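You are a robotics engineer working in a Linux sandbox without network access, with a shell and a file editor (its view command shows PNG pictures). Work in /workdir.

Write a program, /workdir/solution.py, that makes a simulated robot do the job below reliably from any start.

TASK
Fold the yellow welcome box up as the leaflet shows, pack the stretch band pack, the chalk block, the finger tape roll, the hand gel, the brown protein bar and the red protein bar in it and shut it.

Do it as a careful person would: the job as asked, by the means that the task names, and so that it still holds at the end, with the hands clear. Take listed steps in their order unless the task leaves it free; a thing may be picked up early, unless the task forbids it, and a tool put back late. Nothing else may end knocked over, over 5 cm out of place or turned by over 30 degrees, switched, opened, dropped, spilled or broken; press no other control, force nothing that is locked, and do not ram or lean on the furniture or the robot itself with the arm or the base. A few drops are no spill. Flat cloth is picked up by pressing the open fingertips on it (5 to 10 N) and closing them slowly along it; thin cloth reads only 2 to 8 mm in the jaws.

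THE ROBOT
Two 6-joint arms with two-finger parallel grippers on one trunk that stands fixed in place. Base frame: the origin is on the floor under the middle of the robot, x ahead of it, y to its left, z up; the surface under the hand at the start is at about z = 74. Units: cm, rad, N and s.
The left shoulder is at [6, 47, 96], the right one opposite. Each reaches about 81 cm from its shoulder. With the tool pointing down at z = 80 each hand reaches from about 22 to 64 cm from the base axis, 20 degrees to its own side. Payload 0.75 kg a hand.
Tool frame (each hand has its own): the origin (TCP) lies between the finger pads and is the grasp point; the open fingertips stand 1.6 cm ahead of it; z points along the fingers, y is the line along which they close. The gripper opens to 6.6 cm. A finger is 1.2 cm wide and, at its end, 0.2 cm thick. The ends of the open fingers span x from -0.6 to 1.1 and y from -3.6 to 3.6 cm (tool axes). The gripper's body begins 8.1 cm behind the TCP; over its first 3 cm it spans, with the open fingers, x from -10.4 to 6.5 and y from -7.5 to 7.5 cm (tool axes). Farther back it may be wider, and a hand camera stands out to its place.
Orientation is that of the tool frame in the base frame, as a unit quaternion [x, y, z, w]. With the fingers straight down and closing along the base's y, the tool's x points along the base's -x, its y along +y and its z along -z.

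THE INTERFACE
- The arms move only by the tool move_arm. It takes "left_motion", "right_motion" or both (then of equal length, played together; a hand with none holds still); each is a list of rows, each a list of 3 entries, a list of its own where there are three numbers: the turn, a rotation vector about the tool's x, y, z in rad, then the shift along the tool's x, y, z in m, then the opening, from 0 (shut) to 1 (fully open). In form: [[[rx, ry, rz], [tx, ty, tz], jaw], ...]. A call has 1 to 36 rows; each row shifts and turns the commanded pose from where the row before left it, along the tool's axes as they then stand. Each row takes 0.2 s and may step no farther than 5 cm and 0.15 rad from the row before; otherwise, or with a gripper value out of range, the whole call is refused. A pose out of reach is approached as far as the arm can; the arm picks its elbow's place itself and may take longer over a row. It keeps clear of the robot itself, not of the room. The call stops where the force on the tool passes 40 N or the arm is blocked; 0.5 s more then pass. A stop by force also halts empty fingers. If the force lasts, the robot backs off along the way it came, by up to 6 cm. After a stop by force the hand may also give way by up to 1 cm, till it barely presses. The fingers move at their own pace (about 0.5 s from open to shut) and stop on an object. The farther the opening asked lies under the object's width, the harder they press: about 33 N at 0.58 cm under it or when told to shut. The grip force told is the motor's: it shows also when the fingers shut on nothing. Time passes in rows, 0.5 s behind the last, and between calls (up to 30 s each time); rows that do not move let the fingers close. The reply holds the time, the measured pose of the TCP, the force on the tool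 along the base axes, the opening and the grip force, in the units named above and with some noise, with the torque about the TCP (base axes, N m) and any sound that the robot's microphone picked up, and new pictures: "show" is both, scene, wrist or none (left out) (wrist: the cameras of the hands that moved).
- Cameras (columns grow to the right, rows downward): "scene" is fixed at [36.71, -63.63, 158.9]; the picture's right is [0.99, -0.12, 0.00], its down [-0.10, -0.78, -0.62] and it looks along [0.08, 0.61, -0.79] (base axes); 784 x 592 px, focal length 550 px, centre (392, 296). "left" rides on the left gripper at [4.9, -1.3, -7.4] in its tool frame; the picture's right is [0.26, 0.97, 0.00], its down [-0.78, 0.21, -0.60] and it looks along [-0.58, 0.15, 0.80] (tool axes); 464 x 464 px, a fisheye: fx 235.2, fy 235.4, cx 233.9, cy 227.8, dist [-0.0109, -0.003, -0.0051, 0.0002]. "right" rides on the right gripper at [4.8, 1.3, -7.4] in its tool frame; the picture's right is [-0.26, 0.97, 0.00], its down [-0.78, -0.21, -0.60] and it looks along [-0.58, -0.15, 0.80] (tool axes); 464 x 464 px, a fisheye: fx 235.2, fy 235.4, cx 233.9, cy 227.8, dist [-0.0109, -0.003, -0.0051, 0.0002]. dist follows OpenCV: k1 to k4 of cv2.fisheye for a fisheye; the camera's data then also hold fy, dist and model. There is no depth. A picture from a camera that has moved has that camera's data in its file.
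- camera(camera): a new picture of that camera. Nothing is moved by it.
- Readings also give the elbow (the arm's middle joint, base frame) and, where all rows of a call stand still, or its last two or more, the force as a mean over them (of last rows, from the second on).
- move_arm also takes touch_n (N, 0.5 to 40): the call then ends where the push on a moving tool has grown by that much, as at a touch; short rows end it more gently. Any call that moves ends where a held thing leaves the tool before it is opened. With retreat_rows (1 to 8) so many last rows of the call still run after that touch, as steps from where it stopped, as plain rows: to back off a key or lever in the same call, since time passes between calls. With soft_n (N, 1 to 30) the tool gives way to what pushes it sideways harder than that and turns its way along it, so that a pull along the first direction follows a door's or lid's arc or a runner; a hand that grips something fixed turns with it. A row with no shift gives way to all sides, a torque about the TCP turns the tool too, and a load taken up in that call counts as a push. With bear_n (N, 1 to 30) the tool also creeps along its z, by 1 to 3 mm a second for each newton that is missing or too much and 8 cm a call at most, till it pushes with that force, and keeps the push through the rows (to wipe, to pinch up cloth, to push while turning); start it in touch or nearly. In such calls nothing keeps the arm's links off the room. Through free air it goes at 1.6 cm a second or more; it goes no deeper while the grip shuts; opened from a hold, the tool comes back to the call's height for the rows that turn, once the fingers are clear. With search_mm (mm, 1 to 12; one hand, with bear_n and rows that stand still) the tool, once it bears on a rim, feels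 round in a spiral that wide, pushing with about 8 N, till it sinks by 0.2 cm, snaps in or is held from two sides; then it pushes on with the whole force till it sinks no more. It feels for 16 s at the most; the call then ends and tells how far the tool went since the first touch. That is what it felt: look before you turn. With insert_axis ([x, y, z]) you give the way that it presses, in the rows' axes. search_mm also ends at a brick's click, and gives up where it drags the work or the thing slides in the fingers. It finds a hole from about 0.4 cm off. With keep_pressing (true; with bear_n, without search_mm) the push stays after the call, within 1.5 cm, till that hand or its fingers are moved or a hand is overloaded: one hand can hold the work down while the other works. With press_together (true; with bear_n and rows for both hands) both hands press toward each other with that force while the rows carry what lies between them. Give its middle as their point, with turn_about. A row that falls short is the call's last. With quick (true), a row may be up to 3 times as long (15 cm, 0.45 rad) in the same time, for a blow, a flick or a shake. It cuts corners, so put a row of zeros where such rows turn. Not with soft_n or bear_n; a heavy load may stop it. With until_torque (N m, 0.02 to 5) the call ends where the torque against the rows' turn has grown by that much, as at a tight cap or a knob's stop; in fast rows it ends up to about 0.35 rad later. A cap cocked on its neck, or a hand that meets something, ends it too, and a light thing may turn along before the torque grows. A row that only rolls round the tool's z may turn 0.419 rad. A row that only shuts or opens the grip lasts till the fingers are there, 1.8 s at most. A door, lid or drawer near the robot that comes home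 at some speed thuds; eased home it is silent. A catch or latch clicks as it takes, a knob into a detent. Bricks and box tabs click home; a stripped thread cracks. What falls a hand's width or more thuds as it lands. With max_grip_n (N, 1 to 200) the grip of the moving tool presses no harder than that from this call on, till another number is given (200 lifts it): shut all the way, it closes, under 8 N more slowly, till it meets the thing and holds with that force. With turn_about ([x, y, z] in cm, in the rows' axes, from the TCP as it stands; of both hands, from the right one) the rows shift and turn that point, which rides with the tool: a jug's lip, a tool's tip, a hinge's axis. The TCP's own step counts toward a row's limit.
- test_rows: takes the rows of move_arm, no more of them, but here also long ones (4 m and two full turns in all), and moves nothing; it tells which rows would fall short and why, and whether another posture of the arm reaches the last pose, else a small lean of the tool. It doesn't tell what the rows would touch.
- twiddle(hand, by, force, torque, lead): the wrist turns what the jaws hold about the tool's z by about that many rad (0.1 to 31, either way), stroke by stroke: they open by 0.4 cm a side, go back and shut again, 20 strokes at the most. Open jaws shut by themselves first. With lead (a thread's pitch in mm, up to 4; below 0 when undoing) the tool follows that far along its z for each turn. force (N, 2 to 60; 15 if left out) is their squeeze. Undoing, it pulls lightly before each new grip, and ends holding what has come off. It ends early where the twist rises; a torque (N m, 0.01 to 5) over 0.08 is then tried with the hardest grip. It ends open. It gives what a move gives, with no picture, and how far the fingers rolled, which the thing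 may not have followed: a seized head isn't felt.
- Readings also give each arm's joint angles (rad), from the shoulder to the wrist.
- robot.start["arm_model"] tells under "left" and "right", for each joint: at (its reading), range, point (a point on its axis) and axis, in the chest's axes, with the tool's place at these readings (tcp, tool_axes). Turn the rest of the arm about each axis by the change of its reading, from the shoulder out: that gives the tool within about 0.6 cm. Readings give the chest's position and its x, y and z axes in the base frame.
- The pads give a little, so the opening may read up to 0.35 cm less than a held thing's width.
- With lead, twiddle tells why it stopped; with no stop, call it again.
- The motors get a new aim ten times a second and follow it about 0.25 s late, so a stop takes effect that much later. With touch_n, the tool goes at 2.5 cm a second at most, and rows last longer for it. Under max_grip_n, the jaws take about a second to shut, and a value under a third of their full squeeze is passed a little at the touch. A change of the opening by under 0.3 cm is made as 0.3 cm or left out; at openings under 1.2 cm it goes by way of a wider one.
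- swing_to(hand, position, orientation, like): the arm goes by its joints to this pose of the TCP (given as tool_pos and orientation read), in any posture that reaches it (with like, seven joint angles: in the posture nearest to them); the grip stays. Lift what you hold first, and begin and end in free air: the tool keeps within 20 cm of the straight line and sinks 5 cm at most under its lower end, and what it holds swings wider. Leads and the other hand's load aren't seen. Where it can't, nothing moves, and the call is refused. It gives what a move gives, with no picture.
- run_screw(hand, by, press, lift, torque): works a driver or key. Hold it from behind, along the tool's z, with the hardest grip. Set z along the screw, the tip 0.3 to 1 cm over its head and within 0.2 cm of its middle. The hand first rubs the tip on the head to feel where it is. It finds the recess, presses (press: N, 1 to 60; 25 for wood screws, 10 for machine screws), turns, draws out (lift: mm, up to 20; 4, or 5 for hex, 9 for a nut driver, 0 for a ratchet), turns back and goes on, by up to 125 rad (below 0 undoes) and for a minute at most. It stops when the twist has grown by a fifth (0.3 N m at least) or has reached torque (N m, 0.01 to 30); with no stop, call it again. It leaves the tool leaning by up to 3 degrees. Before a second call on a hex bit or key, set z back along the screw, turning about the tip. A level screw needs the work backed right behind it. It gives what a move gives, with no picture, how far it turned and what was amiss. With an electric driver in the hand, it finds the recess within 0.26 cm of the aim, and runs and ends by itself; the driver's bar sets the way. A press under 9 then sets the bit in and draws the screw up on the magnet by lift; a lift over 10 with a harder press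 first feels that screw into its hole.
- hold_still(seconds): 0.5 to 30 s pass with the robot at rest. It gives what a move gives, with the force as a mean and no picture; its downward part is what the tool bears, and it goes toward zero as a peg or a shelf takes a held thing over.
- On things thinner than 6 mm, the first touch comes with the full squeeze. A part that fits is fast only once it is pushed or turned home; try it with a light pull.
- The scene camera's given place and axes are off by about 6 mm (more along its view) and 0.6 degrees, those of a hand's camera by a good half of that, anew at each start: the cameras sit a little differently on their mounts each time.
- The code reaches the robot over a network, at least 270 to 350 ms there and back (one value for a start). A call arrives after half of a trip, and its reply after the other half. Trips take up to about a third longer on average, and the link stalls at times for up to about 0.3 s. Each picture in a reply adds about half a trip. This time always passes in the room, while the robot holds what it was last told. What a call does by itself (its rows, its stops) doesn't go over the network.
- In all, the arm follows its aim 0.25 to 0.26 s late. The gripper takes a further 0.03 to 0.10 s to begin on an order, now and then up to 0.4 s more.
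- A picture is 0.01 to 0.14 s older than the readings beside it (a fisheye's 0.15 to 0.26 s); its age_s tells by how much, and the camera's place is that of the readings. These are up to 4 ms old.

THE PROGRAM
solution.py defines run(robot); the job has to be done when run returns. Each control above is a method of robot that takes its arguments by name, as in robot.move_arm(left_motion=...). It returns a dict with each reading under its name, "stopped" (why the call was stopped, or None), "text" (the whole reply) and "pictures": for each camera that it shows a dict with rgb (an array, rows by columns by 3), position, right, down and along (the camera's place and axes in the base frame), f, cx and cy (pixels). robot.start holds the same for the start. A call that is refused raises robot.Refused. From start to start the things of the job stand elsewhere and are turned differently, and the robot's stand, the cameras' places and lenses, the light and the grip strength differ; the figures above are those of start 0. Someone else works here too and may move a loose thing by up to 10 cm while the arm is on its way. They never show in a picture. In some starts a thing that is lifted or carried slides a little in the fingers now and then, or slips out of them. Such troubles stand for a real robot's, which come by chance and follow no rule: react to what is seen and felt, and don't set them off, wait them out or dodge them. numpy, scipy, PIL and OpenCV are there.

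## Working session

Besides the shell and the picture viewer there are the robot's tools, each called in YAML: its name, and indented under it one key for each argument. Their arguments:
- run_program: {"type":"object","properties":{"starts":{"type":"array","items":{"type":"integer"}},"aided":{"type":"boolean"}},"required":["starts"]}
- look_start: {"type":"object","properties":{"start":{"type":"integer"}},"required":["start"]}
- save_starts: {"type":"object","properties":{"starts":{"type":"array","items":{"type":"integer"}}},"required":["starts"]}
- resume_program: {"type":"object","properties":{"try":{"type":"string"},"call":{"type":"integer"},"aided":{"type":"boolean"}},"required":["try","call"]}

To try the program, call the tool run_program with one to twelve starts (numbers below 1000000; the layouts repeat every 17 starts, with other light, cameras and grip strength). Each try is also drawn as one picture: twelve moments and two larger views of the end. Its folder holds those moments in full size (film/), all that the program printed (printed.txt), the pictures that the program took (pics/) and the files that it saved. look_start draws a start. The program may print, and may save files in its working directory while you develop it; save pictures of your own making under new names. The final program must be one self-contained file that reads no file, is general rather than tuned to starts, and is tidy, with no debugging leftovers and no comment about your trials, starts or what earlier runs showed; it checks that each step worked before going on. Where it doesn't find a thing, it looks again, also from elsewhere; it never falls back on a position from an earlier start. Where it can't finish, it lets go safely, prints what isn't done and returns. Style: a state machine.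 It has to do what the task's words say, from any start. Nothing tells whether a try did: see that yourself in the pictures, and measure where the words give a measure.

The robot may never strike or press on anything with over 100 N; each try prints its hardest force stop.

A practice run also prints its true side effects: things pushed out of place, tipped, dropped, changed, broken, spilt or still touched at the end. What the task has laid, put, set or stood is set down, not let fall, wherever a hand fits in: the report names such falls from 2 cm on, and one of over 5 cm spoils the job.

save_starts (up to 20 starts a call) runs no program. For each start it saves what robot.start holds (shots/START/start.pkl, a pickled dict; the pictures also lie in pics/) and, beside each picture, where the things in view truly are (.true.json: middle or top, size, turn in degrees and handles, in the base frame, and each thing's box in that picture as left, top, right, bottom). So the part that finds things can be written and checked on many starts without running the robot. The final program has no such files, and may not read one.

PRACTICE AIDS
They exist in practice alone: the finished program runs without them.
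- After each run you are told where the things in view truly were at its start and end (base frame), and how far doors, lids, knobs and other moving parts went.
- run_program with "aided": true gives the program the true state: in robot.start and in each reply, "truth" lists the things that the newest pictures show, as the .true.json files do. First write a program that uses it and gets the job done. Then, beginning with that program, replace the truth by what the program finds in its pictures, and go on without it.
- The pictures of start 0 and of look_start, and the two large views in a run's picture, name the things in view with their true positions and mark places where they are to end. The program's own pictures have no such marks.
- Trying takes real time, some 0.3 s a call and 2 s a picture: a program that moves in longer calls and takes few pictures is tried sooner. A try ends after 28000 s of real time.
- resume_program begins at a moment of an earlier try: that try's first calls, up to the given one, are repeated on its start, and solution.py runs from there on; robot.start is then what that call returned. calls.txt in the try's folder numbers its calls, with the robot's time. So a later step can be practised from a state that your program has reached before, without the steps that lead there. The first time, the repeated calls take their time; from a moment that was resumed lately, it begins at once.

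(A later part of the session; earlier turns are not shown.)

```bash
cd /workdir && cat dev/hands.py
```

```text
DIG, THRUST = 10.0, 11.0
ROLLED = ('front', 'rim', 'inner')
ROLLED_UP = dict.fromkeys(ROLLED + ('near side', 'far side', 'near front ear', 'far front ear'), 90.0)
SPRUNG_OPEN = {**ROLLED_UP, 'front': 50.0, 'rim': 42.0, 'inner': 62.0}
HALF_ROLLED = {**SPRUNG_OPEN, 'inner': 18.0}
FINGER_BALL_COUNT = 2 * len(FINGER_BALLS)


class Hands:
    """Both hands and what they know of the box: getting about, looking, sliding the card and holding it down."""

    def __init__(self, robot):
        self.rig = Rig(robot)
        self.left, self.right = self.rig.arms
        self.box = flat_box(40, -8, 0)
        self.holder = self.placed = None
        self.ease = 0.0

    def other(self, arm):
        return self.right if arm is self.left else self.left

    def move(self, ways, **options):
        if not self.rig.move(ways, **options):
            raise Setback('an arm was stopped')

    def go(self, arm, *way, **options):
        self.move({arm: way}, **options)

    def note_folds(self, folds):
        self.box = self.box.folded(folds)

    def lift(self, arm):
        if arm is self.holder:
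            self.holder = None
        self.rig.go(arm, Pose(), above(Pose(*arm.aim, arm.jaw), self.box))
        if arm.lost:
            self.rig.swing(arm, arm.R, arm.p + UP * 1.5)

    def travel(self, arm, pose):
        """Go to a pose over the top of everything; the other hand makes room if it is in the way."""
        if arm.lost or arm is self.holder:
            self.lift(arm)
        start, goal = above(Pose(*arm.aim, arm.jaw), self.box), above(pose, self.box)
        q0, q1 = arm.kin.inverse(start.R, start.p, arm.q)[0], arm.kin.solve(goal.R, goal.p)[0]
        stages = np.linspace(0, 1, 3 + int(np.abs(q1 - q0).max() / 0.27))[1:-1]
        way = [start] + [above(Pose(*arm.kin.forward(q0 + (q1 - q0) * t), pose.jaw), self.box) for t in stages] + [goal, pose]
        other = self.other(arm)
        if gap_between(balls(arm, way[1:]), balls(other, [Pose(*other.aim, other.jaw)])) < 0.7:
            self.park(other)
        self.go(arm, *way, turn=0.14)
        if np.linalg.norm(arm.p - pose.p) > 1.6:
            arm.lost = True
            raise Setback(f'the {arm.name} hand is not where it was sent')

    def park(self, arm):
        p = np.array([33, np.sign(arm.kin.shoulder[1]) * 32, TABLE + 20])
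        if np.linalg.norm(arm.aim[1] - p) > 1:
            self.travel(arm, Pose(tool_axes(-UP, x=-level(p - arm.kin.shoulder)), p, FULL_OPENING))

    def sight_blank(self, arm):
        """Fits of the flat blank in pictures from several postures, for the calibration."""
        self.park(self.other(arm))
        side, shots, mounts = np.sign(arm.kin.shoulder[1]), [], []
        for (u, v, z), lean, bank, roll in (((0, 5, 15), 10, 0, 0), ((-8, 2, 11), 0, 15, 60),
                                            ((6, 8, 12), 30, -15, -50), ((8, -6, 11), 35, 10, 30)):
            p = self.box(u, v * side - 6, z)
            away = level(p - arm.kin.shoulder)
            R = spin(away, bank * side) @ tool_axes(leaning(away, lean), x=-away) @ spin(UP, roll * side)
            beyond = np.linalg.norm(p - R[:, 2] * WRIST - arm.kin.shoulder) - ARM_REACH + 2.5
            self.travel(arm, Pose(R, p - away * max(beyond, 0), FULL_OPENING))
            picture = self.rig.picture(arm)
            shots.append((View(picture), arm.told[0], arm.q_now))
            mounts.append(find_mount(picture, arm))
        arm.camera_shift = np.median([mount for mount in mounts if mount is not None] or [np.zeros(3)], 0)
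        sightings = []
        for view, R, q in shots:
            view.eye = view.eye + R @ arm.camera_shift
            starts = [self.box, *self.box.around(), search_box(view, self.box, 4.5, 5)]
            seen, agreement, covariance = max((fit_outline(view, start, LOOSE) for start in starts), key=lambda fit: fit[1])
            if agreement > 0.8:
                sightings.append((arm, q, seen, covariance))
        if len(sightings) < 3:
            raise Setback(f'the {arm.name} camera does not find the blank')
        arm.table_tint = table_tint([view for view, _, _ in shots], self.box)
        return sightings

    def calibrate(self):
        for arm in self.rig.arms:
            arm.offset, arm.camera_turn = np.zeros(6), np.eye(3)
            arm.read(self.rig.reply)
            arm.rebase()
        self.box = calibrate(self.rig.arms, self.sight_blank(self.left) + self.sight_blank(self.right), self.box)
        for arm in self.rig.arms:
            arm.read(self.rig.reply)
            arm.rebase()

    def view(self, arm):
        return arm.view(self.rig.picture(arm))

    def view_down(self, arm, point, height=13):
        """A picture from over a point of the table."""
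        away = level(point - arm.kin.shoulder)

        def poses(lean, back):
            return [Pose(tool_axes(leaning(away, lean), x=-away), point + UP * height + away * (4 - back), FULL_OPENING)]
        options = product(range(10, 50, 5), (0, 4, 8, 12))
        option = choose(lambda lean, back: lean / 100 + back / 10, candidates(arm, options, poses, self.box))
        self.travel(arm, poses(*option)[0])
        return self.view(arm)

    def locate(self, view, folds=(), shapes=({},)):
        """Bring the box's place and these folds up to date from a picture; tells how far the box has moved.

        Where the box may have one of several shapes, the one that fits best is taken."""
        def fitted(box):
            slack = {name: 4 for name, angle in box.folds.items() if angle > 3}
            if 3 < box.folds['front'] < 80:
                slack.update(front=10, inner=15)
            bent, agreement, _ = fit_outline(view, box, slack=slack | dict.fromkeys(folds, 25))
            for name in folds:
                box = box.folded({name: measure_fold(view, bent.folded({name: box.folds[name]}), name)})
                bent = bent.folded({name: box.folds[name]})
            if folds:
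                bent, agreement, _ = fit_outline(view, bent, reaches=(10, 7, 5, 4), slack=slack | dict.fromkeys(folds, 4))
            return agreement, flat_box(*bent.p[:2], bent.yaw, box.folds)

        def rating(fit):
            return fit[0] - np.linalg.norm(fit[1].p - self.box.p) / 20
        agreement, box = max((fitted(self.box.folded(shape)) for shape in shapes), key=rating)
        if agreement < 0.75:
            found = [search_box(view, self.box.folded(shape), 12, 30) for shape in shapes]
            better, elsewhere = max(map(fitted, found), key=rating)
            if better < 0.85:
                better, elsewhere = max((better, elsewhere), *map(fitted, elsewhere.around()), key=rating)
            if better > agreement + 0.15:
                agreement, box = better, elsewhere
        if agreement < 0.45:
            raise Setback('the box is not seen as expected')
        moved = max(np.linalg.norm(box(u, v) - self.box(u, v)) for u, v in product((-10, 10), (-8, 8)))
        self.box = box
        return moved

    def survey(self, arm, u, v, folds=(), shapes=({},)):
        self.locate(self.view_down(arm, self.box(u, v)), folds, shapes)

    def confirm(self, arm):
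        """A last look before the hand goes to work."""
        if self.locate(self.view(arm)) > 2.0:
            raise Setback('the box has moved')

    def pressing(self, arm, point, lean, roll, bank=0.0, force=0.0):
        away = level(point - arm.kin.shoulder)
        R = spin(away, bank) @ tool_axes(leaning(away, lean), x=-away) @ spin(UP, roll)
        return touching(R, point, force=-UP * force)

    def drag(self, goal, spots, traction):
        """Slide the card to a goal with fingertips on it, at spots {arm: (u, v)}.

        The card follows only a share {arm: traction} of a finger's way, so the fingers go farther. Gives the shares found."""
        start = self.box
        turn = (goal.yaw - start.yaw + 180) % 360 - 180
        ways, tracks = {}, {}
        for arm, spot in spots.items():
            shift = goal(*spot) - start(*spot)
            slip = unit(shift) * min(np.linalg.norm(shift) * (1 / traction[arm] - 1) + 0.15, 6.0)
            tracks[arm] = track = [flat_box(*(start.p + (goal.p - start.p) * t)[:2], start.yaw + turn * t)(*spot, CARD)
                                   + slip * (t - 0.5) for t in np.linspace(0, 1, 9)]

            def poses(lean, roll, k=0):
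                return [self.pressing(arm, track[k], lean, roll)]
            option = choose(lambda lean, roll: lean / 200 - min(0, margins(arm, poses(lean, roll, -1), goal).min() - 1),
                            candidates(arm, product(range(10, 41, 5), (-30, 0, 30)), poses, start))
            first = poses(*option)[0]
            ways[arm] = [first] + [touching(first.R, point - UP * 0.1, force=unit(shift) * 4.5 * (k > 0) - UP * 9)
                                   for k, point in enumerate(track)]
            self.travel(arm, above(first, start))
        watcher = list(spots)[-1]
        self.confirm(watcher)
        self.move({arm: [raised(way[0], 1.0)] for arm, way in ways.items()})
        self.move({arm: way[:2] for arm, way in ways.items()}, step=0.6)
        self.move({arm: [pose._replace(p=pose.p + UP * np.clip(arm.p[2] - way[0].p[2], -0.3, 0.3)) for pose in way[2:]]
                   for arm, way in ways.items()}, step=2.0)
        self.box = goal
        lifted = {arm: raised(Pose(arm.aim[0], arm.p, 0.0), 1.0) for arm in ways}
        self.move({arm: [pose, above(pose, self.box)] for arm, pose in lifted.items()})
        self.survey(watcher, 0, -14 if watcher is self.right else 0)
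        strokes = {arm: track[-1] - track[0] for arm, track in tracks.items()}
        return {arm: np.clip(((self.box(*spots[arm]) - start(*spots[arm])) @ stroke + 3 * traction[arm]) / (stroke @ stroke + 3), 0.4, 1)
                for arm, stroke in strokes.items()}

    def straddle_front(self, arm, goal, height):
        """Set the open jaws astride the front wall; gives their pose for when the box is at a goal."""
        def poses(lean):
            return [with_tip_at(Hinge(box, 'front').tool(arm, 0, lean)[0], 3.4, 0, box(0, 8.3, height)) for box in (self.box, goal)]
        option = choose(lambda lean: lean / 20, candidates(arm, product(range(0, 36, 5)), poses, self.box, skip=PANELS))
        self.travel(arm, above(poses(*option)[0], self.box))
        self.confirm(arm)
        start, end = poses(*option)
        self.go(arm, above(start, self.box))
        self.rig.settle(arm)
        self.go(arm, start, step=1.5)
        return end

    def haul(self, arm, goal):
        """Slide the box to a goal, held by its front wall."""
        end = self.straddle_front(arm, goal, 3.8)
        self.go(arm, Pose(jaw=0.0), rest=3, max_grip_n=20)
        if arm.opening < 0.55:
            raise Setback('the jaws miss the front wall')
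        self.go(arm, end._replace(jaw=0.0), step=1.2, turn=0.05, rest=1)
        self.box = goal
        self.go(arm, Pose(jaw=3.4), rest=2, max_grip_n=200)
        self.lift(arm)
        self.survey(arm, 0, 2)

    def lies_near(self, place, slack):
        return np.linalg.norm(self.box.p[:2] - place[:2]) < slack and abs(self.box.yaw - place[2]) < 2.5 * slack

    def place(self, place):
        """Bring the card to a place (x, y, yaw) on the table, unless it lies there."""
        x, y, yaw = place
        spots = {self.left: (0, -5 * (self.box.folds['rim'] > 25)) if self.box.folds['front'] > 10 else (-2, 12), self.right: (0, -22)}
        reaching = [arm for arm, spot in spots.items() if apart(self.box(*spot), arm.kin.shoulder) < 70]
        if len(reaching) == 1 and self.box.folds['inner'] < 80:
            self.drag(flat_box(x, y, self.box.yaw, self.box.folds), {reaching[0]: (0, -5)}, {reaching[0]: 0.97})
        turning = abs(self.box.yaw - yaw) * 0.3 / max(np.linalg.norm(self.box.p[:2] - [x, y]), 1)
        traction = dict.fromkeys(spots, np.interp(turning, (0, 1), (0.97, 0.68)))
        for slack in (1.8 if place == self.placed else 1.0, 0.9, 1.0, 1.2, 1.5, 2.0):
            if self.lies_near(place, slack):
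                self.placed = place
                return
            if slack < 2.0 and self.box.folds['inner'] > 80:
                self.haul(self.left, flat_box(x, y, yaw, self.box.folds))
            elif slack < 2.0:
                traction = self.drag(flat_box(x, y, yaw, self.box.folds), spots, traction)
        raise Setback('the card does not slide to its place')

    def set_to_work(self, arm, options, poses, skip, dislike, panel, unease, force, later=None):
        """Bring a hand over the start of its work, and press a flat panel down with the other where unease(point) is least."""
        other, force = self.other(arm), force - self.ease
        corners = PANELS[panel].outline
        spots = product(*[np.linspace(low + 1.9, high - 1.9, 8) for low, high in zip(corners.min(0), corners.max(0))])
        points = [self.box(*spot, CARD) for spot in spots]
        works = candidates(arm, options, lambda *option: poses(*option, count=6), self.box, skip=skip)
        works = sorted((work for work in works if work.spare > TOO_TIGHT),
                       key=lambda work: dislike(*work.option) - min(work.spare, ENOUGH))[:24]
        uneases = {(work.option, k): unease(point, *work.option) for work in works for k, point in enumerate(points)}
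        likely = sorted(range(len(points)), key=lambda k: min((uneases[work.option, k] for work in works), default=0)
                        + max(0, np.linalg.norm((points[k] - other.kin.shoulder)[:2]) - 67) / 3)[:21]

        def hold(k, lean, roll, bank, push=0.0):
            return self.pressing(other, points[k] - UP * 0.1 * (push > 0), lean, roll, bank, push)

        def cost(*values):
            option, (k, lean, roll, bank) = values[:-4], values[-4:]
            return dislike(*option) + uneases[option, k] + lean / 200 + 0.5 * (lean > 40) + abs(roll) / 500 + abs(bank) / 100
        holds = candidates(other, product(likely, range(10, 48, 6), range(-90, 91, 30), (-15, 0, 15)),
                           lambda *option: [hold(*option, force)], later or self.box)
        values = choose(cost, works, holds)
        option, grip = values[:-4], values[-4:]
        self.travel(arm, above(poses(*option, count=6)[0], self.box))
        self.travel(other, raised(hold(*grip), 0.8))
        pressed = self.rig.go(other, hold(*grip), hold(*grip, force - 9), step=0.5, rest=1)
        missing = np.clip(force - np.linalg.norm(other.force), -5, 10)
        if not (pressed and self.rig.go(other, hold(*grip, force - 9 + missing))):
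            self.ease = min(self.ease + 2, 6)
            raise Setback('the holding hand was stopped')
        self.holder = other
        self.confirm(arm)
        return option


class Folder(Hands):
    """The folds."""

    def edge_pose(self, arm, hinge, along, tilt, lean, flip, angle, push=0.0, outside=0.0, down=0.0):
        """The outer fingertip against a flap's edge. It turns with the flap, for it slips off at a slant of 45 degrees."""
< truncated lines 280-327 >
...   if flat:
            self.note_folds(dict.fromkeys(ROLLED if name == 'front' else [name], 0.0))
        hinge = Hinge(self.box, name)
        first_hinge, first_peak = (Hinge(self.box, 'rim'), 43) if name == 'front' else (Hinge(self.box, name), 36)

        def poses(*option, count):
            return self.sweep_poses(arm, name, peak, *option, count)

        def all_poses(*option, count):
            first, *rest = poses(*option, count=count)
            return [first] + [self.edge_pose(arm, first_hinge, *option, first_peak)] * flat + rest

        def dislike(along, tilt, lean, flip):
            return alongs.index(along) / 10 + abs(tilt - slant) / 20 + lean / 100 - flip / 10

        def unease(point, along, *_):
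            edge, lift = hinge.point(along, hinge.width, 0), hinge.torque(90, 0) / hinge.width
            centre = ((point * hold - edge * lift) / (hold - lift) - self.box.p) @ self.box.R
            tipping = (PANELS[panel].normals @ centre[:2] - PANELS[panel].offsets).max()
            return abs((point - edge) @ hinge.axis) / 12 + max(0, tipping + 0.7)
        option = self.set_to_work(arm, product(alongs, (slant, 15), range(0, 46, 5), (1, -1)), all_poses, carried_by(name),
                                  dislike, panel, unease, hold)
        felt = np.zeros(3)
        if flat:
            first_hinge = Hinge(self.box, 'rim' if name == 'front' else name)
            felt = self.start_flap(arm, first_hinge, option, first_peak)
            self.note_folds({name: np.degrees(0.9 / hinge.width)} | ({'inner': 18} if name == 'front' else {}))
        way = [pose._replace(p=pose.p + felt) for pose in poses(*option, count=15)]
        self.go(arm, way[0], step=1.5)
        self.go(arm, *way[1:], step=0.8)
        if press:
            self.go(arm, Pose(load=arm.load * (1 + press / np.linalg.norm(arm.load[:3]))))
        if dwell:
            self.rig.wait(dwell)
        self.note_folds({name: max(self.box.folds[name], rest_after(peak))})
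        self.go(arm, *[raised(pose, 0.3) for pose in poses(*option, count=5)[:0:-1]], step=1.5)
        self.lift(arm)

    def ear_poses(self, name, angles, z, flip):
        """Poses in which the jaws hold an ear by its top edge as it goes round its upright hinge."""
        hinge = Hinge(self.box.folded({PANELS[name].parent: 88}), name)
        return [with_tip_at(tool_axes(z, y=hinge.radial(angle + 90) * flip), 0.0, 0, hinge.point(0, 3.6, angle) + UP * 1.1)
                for angle in angles]

    def turn_ear(self, arm, name, peak):
        rest = self.box.folds[name]
        away = Hinge(self.box, name).middle - arm.kin.shoulder

        def poses(lean, flip, count):
            way = self.ear_poses(name, np.linspace(rest, peak, count), leaning(away, lean), flip)
            return [way[0]._replace(jaw=4.5)] + way
        lean, flip = self.set_to_work(arm, product(range(0, 16, 5), (-1, 1)), poses, carried_by(PANELS[name].parent),
                                      lambda lean, flip: lean / 12, 'base',
                                      lambda point, *_: np.linalg.norm(point - self.box.p) / 20, 28)
        way = poses(lean, flip, count=13)
        self.go(arm, way[0], step=2)
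        self.grip_card(arm, way[1], name)
        self.go(arm, *way[2:], step=1.0)
        self.rig.wait(10)
        self.note_folds({name: rest_after(peak)})
        back = self.ear_poses(name, np.linspace(peak, rest_after(peak), 6), leaning(away, lean), flip)
        self.go(arm, *back, back[-1]._replace(jaw=3.0), rest=2, step=1.5, max_grip_n=200)
        self.lift(arm)

    def grip_card(self, arm, pose, name):
        self.go(arm, pose, rest=3, max_grip_n=20)
        if not 0.1 < arm.opening < 0.8:
            raise Setback(f'the jaws miss the {name}')

    def roll_pose(self, arm, along, lean, total, inset=0.0):
        """The inner finger stands the front wall up and rolls the inner wall over, the outer one behind the wall.

        At first it pushes close to the rim, so that the first of the rim's two creases takes its share of the bend."""
        front, rest = Hinge(self.box, 'front'), self.box.folds['front']
        box = self.box.folded({'front': min(total, 91), 'rim': np.clip(total - 91, 0, 90), 'inner': max(total - 181, 0)})
        hinge, angle = Hinge(box, 'inner'), box.folds['inner']
        R, outer = front.tool(arm, -np.interp(total, (120, 175), (32, 0)), lean)
        radius = max(inset, np.interp(total, (50, 88, 205, 243), (3.7, 1.1, 1.1, 3.7)))
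        point, push = hinge.point(along, radius, angle, CARD / 2), hinge.radial(angle + 90)
        tip = tip_against(R, -outer, point, push, hinge.radial(angle), np.interp(total, (50, 80), (1.6, 0)))
        span = (front.middle - tip) @ front.out + np.interp(total, (170, 215), (1.3, 0.25))
        force = (-front.out * np.interp(total, (min(rest, 85), 91, 115, 150, 190), (0, 2, 5, 4, 0))
                 - UP * np.interp(total, (100, 130, 180, 205, 243), (0, 5, 11, 12, 8)))
        return with_tip_at(R, np.clip(span, 0, FULL_OPENING), -outer, tip, force)

    def stand_up_poses(self, arm, along, lean):
        """Poses in which the outer finger stands up a front wall that has been rolled once and has sprung open."""
        front, poses = Hinge(self.box, 'front'), []
        for angle, tilt, jaw in ((32, 45, 6.6), (50, 45, 6.6), (65, 40, 6.6), (80, 30, 6.0), (91, 25, 4.9), (91, 12, 4.7)):
            R, outer = front.tool(arm, -tilt, lean)
            poses.append(with_tip_at(R, jaw, outer, front.point(along, 4.3, angle, 0.3), front.radial(angle + 90) * 3 * (angle > 50)))
        return poses

    def roll_front(self, arm):
        """Roll the front wall over the ears till its tabs catch in their slots."""
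        def poses(along, lean, count):
            if self.box.folds['rim'] > 25:
                return self.stand_up_poses(arm, along, lean)
            return [self.roll_pose(arm, along, lean, total) for total in np.linspace(self.box.folds['front'] - 8, 190, count + 3)]
        option = self.set_to_work(arm, product((0, -2, 2), range(0, 21, 5)), poses, carried_by('front'),
                                  lambda along, lean: abs(along) / 10 + lean / 100, 'base',
                                  lambda point, along, _: np.abs((point - self.box(along, 0)) @ self.box.R) @ [1 / 8, 1 / 25, 0], 31)

        def rolling(inset, *totals):
            return [self.roll_pose(arm, *option, total, inset) for total in totals]
        first, *way = poses(*option, count=16)
        self.go(arm, first)
        self.go(arm, *way, *rolling(0, 199, 208), step=0.9)
        inset = 2.2 * (arm.held_up > 0.4)
        if inset:
            self.go(arm, *rolling(0, 185, 165), *rolling(inset, 165, 180, 195, 208), step=0.9)
        self.lift(self.other(arm))
        self.rig.go(arm, *rolling(inset, 217, 225, 234, 243), step=0.9)
        if arm.held_up > 1.5:
            raise Setback('the inner wall does not go down')
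        self.clamp_front(arm)

    def clamp_front(self, arm):
        """With the jaws astride the front wall: squeeze the inner wall upright, and let it slip down in an ever lighter grip."""
        hinge = Hinge(self.box, 'front')
        self.note_folds(ROLLED_UP)
        for _ in range(8):
            arm.rebase()
            tip = arm.p + arm.R[:, 2] * 1.6
            p = arm.p + hinge.out * ((hinge.middle - tip) @ hinge.out - 0.33) + UP * (TABLE + 1.3 - tip[2])
            self.rig.go(arm, Pose(p=p, jaw=arm.opening + 0.35 * (arm.jaw == 0), load=np.r_[-UP * 12, 0, 0, 0]), rest=2, step=0.4)
            arm.rebase()
            self.rig.go(arm, Pose(jaw=0.0), rest=6, max_grip_n=200)
            if arm.opening < 1.0:
                break
        arm.rebase()
        for grip, push in ((15, 20), (9, 15), (6, 12)):
            self.rig.go(arm, Pose(load=np.r_[-UP * push, 0, 0, 0]), rest=4, max_grip_n=grip)
        self.rig.go(arm, Pose(), Pose(jaw=FULL_OPENING), rest=1, max_grip_n=200)
        self.lift(arm)

    def clamp_again(self, arm):
        self.straddle_front(arm, self.box, 2.0)
        self.clamp_front(arm)

    def rim_pose(self, arm, force=0.0):
        """The pose in which the shut fingertips lie across the rim of the front wall."""
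        away = 2 * level(self.box(0, 8) - arm.kin.shoulder) - self.box.R[:, 1] * np.sign(arm.kin.shoulder[1])
        R = tool_axes(leaning(away, 5), x=-away)
        return with_tip_at(R, 0.0, 0, self.box(0, 8.1, 5.85), leaning(away, 2.5) * force)

    def press_rim(self, arm):
        """Press on the rim, so that the tabs go home."""
        self.travel(arm, above(self.rim_pose(arm), self.box))
        self.confirm(arm)
        pose = self.rim_pose(arm)
        self.go(arm, raised(pose, 1.2))
        self.rig.settle(arm)
        self.rig.go(arm, pose, self.rim_pose(arm, 22), step=0.5, rest=3)
        self.rig.go(arm, pose, raised(pose, 3))
        self.lift(arm)

    def pinch_poses(self, arm, angles, along, lean):
        """Poses in which the jaws hold the tuck flap as the lid and back wall rise by these angles."""
        poses = []
        for angle in angles:
            lid = min(angle * 0.6, 17)
            box = self.box.folded({'back': angle - lid * 0.75, 'lid': lid})
            R, _ = Hinge(box.folded({'back': 0}), 'lid').tool(arm, angle + box.folds['tuck'] - 90, lean)
            poses.append(with_tip_at(R, 0.0, 0, Hinge(box, 'tuck').point(along, 2.6, box.folds['tuck'])))
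        return poses

    def lid_poses(self, arm, states):
        """Poses in which the shut fingers push on the lid's outside, for back wall and lid angles and depths from its edge."""
        away = level(level(self.box(0, -10) - arm.kin.shoulder) + self.box.R[:, 1])
        poses = []
        for back, lid, depth in states:
            R = tool_axes(leaning(away, np.interp(back + lid, (40, 120), (35, 46))), x=-away)
            hinge = Hinge(self.box.folded({'back': back}), 'lid')
            point, push = hinge.point(0, hinge.width - depth, lid, CARD / 2), hinge.radial(lid + 90)
            tips = [tip_against(R, finger, point, push, hinge.radial(lid), depth) for finger in (-1, 1)]
            poses.append(with_tip_at(R, 0.0, 0, min(tips, key=lambda tip: tip @ push), push))
        return poses

    def behind(self, pose, distance):
        return Pose(pose.R, pose.p - self.box.R[:, 1] * distance, pose.jaw)

    def raise_back(self, arm):
        """Lift the lid by its tuck flap till a finger fits under it, then push it on till the back wall stands."""
        def pinch(along, lean, count):
            way = self.pinch_poses(arm, np.linspace(0, 64, count), along, lean)
            return [way[0]._replace(jaw=5.0)] + way
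        option = self.set_to_work(arm, product((0, 3), range(0, 31, 10)), pinch, carried_by('back'),
                                  lambda along, lean: along / 10 + lean / 100, 'base',
                                  lambda point, *_: np.linalg.norm(point - self.box(0, 3)) / 8, 16,
                                  self.box.folded({'back': 90, 'lid': 22}))
        if self.box.folds['back'] < 12:
            way = pinch(*option, count=9)
            self.go(arm, way[0]._replace(p=way[0].p - way[0].R[:, 2] * 4), way[0], step=2)
            self.grip_card(arm, way[1], 'tuck flap')
            self.go(arm, *way[2:], step=1.5)
            self.go(arm, *way[8:3:-1], way[4]._replace(jaw=5.0), rest=2, max_grip_n=200)
            self.note_folds({'back': 18, 'lid': 0})
            self.lift(arm)
        way = self.lid_poses(arm, [(10, 0, 1), (20, 2, 1.5), (30, 5, 2.5), (45, 8, 3.5), (60, 10, 6), (75, 12, 8), (88, 13, 8), (90, 17, 8)])
        self.travel(arm, self.behind(way[0], 6))
        self.go(arm, *way, step=1.5)
        self.rig.wait(3)
        self.note_folds({'back': 45, 'lid': 0})
        self.go(arm, *way[:1:-1], self.behind(way[2], 7), step=2.5)

    def brace_pose(self, end, height):
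        """The pose in which the open fingertips touch the front (1) or back (-1) wall from outside."""
        outward = self.box.R[:, 1] * end
        R = tool_axes(leaning(-outward, 47), x=outward)
        return Pose(R, self.box(0, end * 8.8, height) - R @ np.array([-0.1, 0, 1.6]), FULL_OPENING)

    def corner_pose(self, lid, tuck, push=0.0, hover=0.0):
        """The pose in which one fingertip lies on the lid and the other on the tuck flap, astride their crease."""
        hinge = Hinge(self.box.folded({'back': 90, 'lid': lid}), 'tuck')
        upper, lower = hinge.point(0, -2.6, 0, CARD / 2 + hover), hinge.point(0, 2.6, tuck, CARD / 2)
        R = tool_axes(np.cross(unit(upper - lower), hinge.axis), x=-self.box.R[:, 0])
        force = hinge.radial(tuck + 90) * push + hinge.up * (hover < 0.5)
        return Pose(R, (upper + lower) / 2 - R @ lowest_corner(R), np.linalg.norm(upper - lower), np.r_[force, 0, 0, 0])

    def tuck_lid_in(self, front, rear):
        """One hand brings the lid over; the other takes it by its corner and leads the tuck flap in behind the front wall."""
        self.travel(front, self.behind(raised(self.brace_pose(1, 3.2), 6), -2))
        self.confirm(front)
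        brace = self.brace_pose(1, 3.2)
        self.go(front, self.behind(brace, -1), self.behind(brace, -0.1), step=1.5)
        low = min(self.box.folds['back'] - 10, 28)
        way = self.lid_poses(rear, [(low, 0, 2.5), (45, 8, 3.5), (60, 18, 5), (75, 28, 6), (86, 38, 7), (90, 48, 7), (90, 55, 8), (90, 61, 8)])
        self.travel(rear, self.behind(way[0], 6))
        self.note_folds({'back': 90, 'lid': 61})
        self.go(rear, *way, step=1.5)
        tuck = self.box.folds['tuck']
        corner = self.corner_pose(62, tuck, hover=0.8)
        self.go(front, self.behind(raised(brace, 3), -5), self.behind(raised(corner, 3), -9), self.behind(raised(corner, 3), -2))
        self.go(front, corner, self.corner_pose(65, tuck + 4, 0.5, 0.3), step=1)
        brace = self.brace_pose(-1, 1.5)
        self.go(rear, self.behind(raised(way[-1], 2), 6), self.behind(raised(brace, 5), 5), self.behind(brace, 2))
        self.go(rear, brace, step=0.7)
        states = [(66, 90, 2.5), (67, 112, 5), (73, 112, 5), (79, 112, 5), (81, 85, 0)]
        way = [self.corner_pose(*state) for state in states]
        self.go(front, *way, self.behind(raised(way[-1], 1), -2), self.behind(raised(way[-1], 5), -3), step=0.6)
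        self.note_folds({'back': 88, 'lid': 83, 'tuck': 90})
        self.go(rear, self.behind(brace, 3), self.behind(raised(brace, 9), 7))

    def press_lid(self, arm):
        """Press the lid down with one finger till the other one rests on the front wall; tells whether it got there."""
        def pose(force=0.0):
            return touching(tool_axes(-UP, x=-self.box.R[:, 0]), self.box(0, 6.7, 5.8), 3.0, force=-UP * force)
        self.travel(arm, above(pose(), self.box))
        self.go(arm, raised(pose(), 2.6))
        self.go(arm, pose(), pose(8), step=0.6, rest=2)
        down = arm.held_up < 0.9
        self.note_folds({'back': 88, 'lid': 92})
        self.lift(arm)
        return down
```

```bash
cd /workdir && sed -n 276,330p dev/hands.py; cat dev/box.py; cat dev/x5.py
```

```text
    """The folds."""

    def edge_pose(self, arm, hinge, along, tilt, lean, flip, angle, push=0.0, outside=0.0, down=0.0):
        """The outer fingertip against a flap's edge. It turns with the flap, for it slips off at a slant of 45 degrees."""
        R, outer = hinge.tool(arm, -min(tilt, 37 - angle), lean, flip)
        lift = hinge.radial(angle + 90) * hinge.torque(angle, 0) / hinge.width * (push > 0)
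        force = lift - hinge.radial(angle) * push - UP * down
        return touching(R, hinge.point(along, hinge.width + outside, angle, CARD / 2), FULL_OPENING, outer, force)

    def start_flap(self, arm, hinge, option, peak):
        """Raise a flat flap by friction, with a fingertip pushed hard against its edge, till the crease takes a set.

        Gives how far from its expected place the edge was felt."""
        def pose(*how):
            return self.edge_pose(arm, hinge, *option, *how)
        self.go(arm, raised(pose(0, 0, 1.0), 0.7))
        self.rig.settle(arm, 0.3, 1)
        self.go(arm, pose(0, 0, 1.0, 4), step=0.7, rest=1)
        felt = UP * np.clip(arm.held_up, -0.5, 0.25)
        hinge.middle = hinge.middle + felt
        self.go(arm, pose(0, 5, -0.1, 1.5), step=0.6, rest=1)
        farther = hinge.out * np.clip((arm.p - pose(0).p) @ hinge.out, -0.4, 0.3)
        hinge.middle, felt = hinge.middle + farther, felt + farther
        holding = Pose(load=self.holder.load)
        bracing = Pose(load=holding.load + np.r_[hinge.out * THRUST * 0.3, 0, 0, 0])
        self.move({arm: [pose(0, 0, 0.5, 3), pose(0, 0, 0.5, DIG), pose(0, THRUST, 0, DIG)],
                   self.holder: [holding] * 3 + [bracing]}, step=0.7)
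        self.go(arm, *[pose(angle, THRUST) for angle in np.linspace(4, peak, 5)], step=1.2)
        self.move({arm: [pose(22, THRUST / 2), pose(12, 0, 1.2)], self.holder: [holding]}, step=0.8)
        return felt

    def sweep_poses(self, arm, name, peak, along, tilt, lean, flip, count):
        """Poses in which the outer finger's pad gets under a flap's raised edge and takes it over to a peak angle."""
        hinge, rest = Hinge(self.box, name), self.box.folds[name]
        R, outer = hinge.tool(arm, -tilt, lean, flip)
        flush = 88 - tilt
        first = min(hinge.width * np.sin(np.radians(min(rest, 90))), 1.7)
        poses = []
        for angle in np.linspace(rest, peak, count):
            depth = max(first, np.interp(angle, (30, flush), (0.0, 1.7)))
            tip = hinge.point(along, hinge.width, angle, CARD / 2) - hinge.radial(max(angle, flush)) * depth
            push = hinge.radial(angle + 90) * hinge.torque(angle, rest) / (hinge.width - depth * (angle > flush))
            thrust = -hinge.radial(angle) * np.interp(angle, (30, 60), (4, 0)) - UP * 3 * (tip[2] < TABLE + 0.3)
            poses.append(touching(R, tip, FULL_OPENING, outer, push + thrust))
        return [Pose(R, poses[0].p + hinge.out * 1.2, FULL_OPENING, poses[0].load * [0, 0, 1, 0, 0, 0])] + poses

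    def fold_flap(self, arm, name, alongs, panel, peak, hold=31, press=0, dwell=0, slant=10):
        """Fold a flap about its level hinge to a peak angle, from which it springs back part of the way.

        The front wall is started at its rim, where two creases share the bend."""
        flat = bool(self.box.folds[name] < 20)
        if flat:
            self.note_folds(dict.fromkeys(ROLLED if name == 'front' else [name], 0.0))
        hinge = Hinge(self.box, name)
        first_hinge, first_peak = (Hinge(self.box, 'rim'), 43) if name == 'front' else (Hinge(self.box, name), 36)


CARD = 0.3
U, V = np.array([1.0, 0.0, 0.0]), np.array([0.0, 1.0, 0.0])


class Panel:
    """A convex piece of the blank, in the flat blank's axes; its hinge runs through pivot, and it lies toward out."""

    def __init__(self, parent, pivot, out, outline):
        self.parent = parent
        self.pivot = np.array([*pivot, CARD / 2])
        self.out = np.array([*out, 0.0])
        self.axis = np.cross(self.out, UP)
        outline = np.array(outline, float)
        self.outline = outline if cv2.contourArea(outline.astype(np.float32), True) > 0 else outline[::-1]
        along = np.roll(self.outline, -1, 0) - self.outline
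        self.normals = along[:, ::-1] * [1, -1] / np.linalg.norm(along, axis=1)[:, None]
        self.offsets = (self.normals * self.outline).sum(1)
        self.width = ((self.outline - pivot) @ np.array(out)).max()

    def covers(self, uv):
        return (uv @ self.normals.T <= self.offsets).all(-1)


def lay_out_blank():
    def strip(half, v0, v1, taper=0.0):
        return [(-half, v0), (half, v0), (half - taper, v1), (taper - half, v1)]

    panels = {'base': Panel(None, (0, 0), (0, 1), strip(10.65, -8.65, 8.65)),
              'front': Panel('base', (0, 8.65), (0, 1), strip(10.8, 8.65, 14.15)),
              'rim': Panel('front', (0, 14.15), (0, 1), strip(10.3, 14.15, 14.81)),
              'inner': Panel('rim', (0, 14.81), (0, 1), strip(10.3, 14.81, 20.15)),
              'back': Panel('base', (0, -8.65), (0, -1), strip(10.8, -8.65, -14.16)),
              'lid': Panel('back', (0, -14.16), (0, -1), strip(10.21, -14.16, -30.48)),
              'tuck': Panel('lid', (0, -30.48), (0, -1), strip(9.7, -30.48, -35.1, 1.0))}
    for side, s in (('near', -1), ('far', 1)):
        flip = np.array([s, 1])
        panels[side + ' side'] = Panel('base', (s * 10.65, 0), (s, 0),
                                       np.array([(10.65, -8.31), (16.15, -8.31), (16.15, 8.31), (10.65, 8.31)]) * flip)
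        panels[side + ' wing'] = Panel('lid', (s * 10.21, -22.3), (s, 0), np.array(
            [(10.21, -14.7), (12.05, -15.4), (13.1, -16.6), (14.05, -18.15), (14.88, -20.2), (14.88, -27.9), (10.21, -29.9)]) * flip)
        panels[side + ' tab'] = Panel('inner', (s * 6.0, 20.15), (0, 1),
                                      np.array([(4.2, 20.15), (7.7, 20.15), (7.5, 20.45), (4.4, 20.45)]) * flip)
        for end, t in (('front', 1), ('back', -1)):
            panels[f'{side} {end} ear'] = Panel(side + ' side', (s * 13.4, t * 8.31), (0, t), np.array(
                [(11.0, 8.31), (16.0, 8.31), (16.0, 12.1), (15.12, 14.3), (11.0, 14.3)]) * [s, t])
    return panels


PANELS = lay_out_blank()


def carried_by(name):
    return [name] + [n for key, panel in PANELS.items() if panel.parent == name for n in carried_by(key)]


def sample_edges(spacing=0.5):
    """Points along every panel's outline: {name: (points, outward normals, whether the edge is a crease)}."""
    samples = {}
    for name, panel in PANELS.items():
        points, normals = [], []
        for a, b, normal in zip(panel.outline, np.roll(panel.outline, -1, 0), panel.normals):
            n = int(np.linalg.norm(b - a) / spacing)
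            points += [a + (b - a) * (k + 0.5) / n for k in range(n)]
            normals += [normal] * n
        points, normals = np.array(points), np.array(normals)
        joined = [other for key, other in PANELS.items() if key == panel.parent or other.parent == name]
        crease = np.any([other.covers(points + normals * 0.02) for other in joined], 0)
        samples[name] = (np.c_[points, np.full(len(points), CARD / 2)], np.c_[normals, np.zeros(len(points))], crease)
    return samples


EDGES = sample_edges()
EDGE_OWNERS = np.array([name for name, (points, _, _) in EDGES.items() for _ in points])


class Box:
    """The box's pose (origin under the middle of its floor, v toward its front) and its folds in degrees."""

    def __init__(self, R, p, folds=None):
        self.R, self.p = np.array(R, float), np.array(p, float)
        self.folds = MappingProxyType({name: 0.0 for name in PANELS} if folds is None else dict(folds))

    def __call__(self, u, v=None, z=0.0):
        return self.p + self.R @ (u if v is None else np.array([u, v, z], float))

    def folded(self, folds):
        return Box(self.R, self.p, {**self.folds, **folds})

    def around(self):
        """The box a little to each side of its place."""
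        return [Box(self.R, self(u, v), self.folds) for u, v in ((0, 3), (0, -3), (3, 0), (-3, 0))]

    @property
    def yaw(self):
        return np.degrees(np.arctan2(self.R[1, 0], self.R[0, 0]))

    @cached_property
    def frames(self):
        """For each panel the turn and shift that take it from the flat blank to where it is."""
        frames = {}
        for name, panel in PANELS.items():
            R, t = frames.get(panel.parent, (self.R, self.p))
            r = spin(panel.axis, self.folds[name])
            frames[name] = (R @ r, R @ (panel.pivot - r @ panel.pivot) + t)
        return frames

    @cached_property
    def heights(self):
        return {name: (PANELS[name].outline @ R[2, :2]).max() + t[2] for name, (R, t) in self.frames.items()}

    @property
    def top(self):
        """The height that a hand has to pass over; a raised lid is gone round instead."""
        lid = carried_by('back') if self.folds['back'] > 35 and self.folds['lid'] < 45 else ()
        return max(height for name, height in self.heights.items() if name not in lid)

    def depth(self, eye, rays):
        """How far along each ray the first panel lies."""
        nearest = np.full(len(rays), np.inf)
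        for name, (R, t) in self.frames.items():
            start, way = (eye - t) @ R, rays @ R
            far = (CARD / 2 - start[2]) / np.where(np.abs(way[:, 2]) < 1e-6, 1e-6, way[:, 2])
            hit = (far > 0) & PANELS[name].covers(start[:2] + way[:, :2] * far[:, None])
            nearest = np.where(hit, np.minimum(nearest, far), nearest)
        return nearest
def SCRIPT(job):
    h=job.hands; go=h.go; rgo=h.rig.go
    def slow(arm,*way,**o):
        if len(way)>8 and traceback.extract_stack()[-2].name=='roll_front':
            go(arm,*way[:9],**o); SHOW[0]=True
            for w in way[9:]: go(arm,w,**o)
            raise SystemExit
        go(arm,*way,**o)
    h.go=slow
    try: h.roll_front(h.left)
    except SystemExit: pass
```

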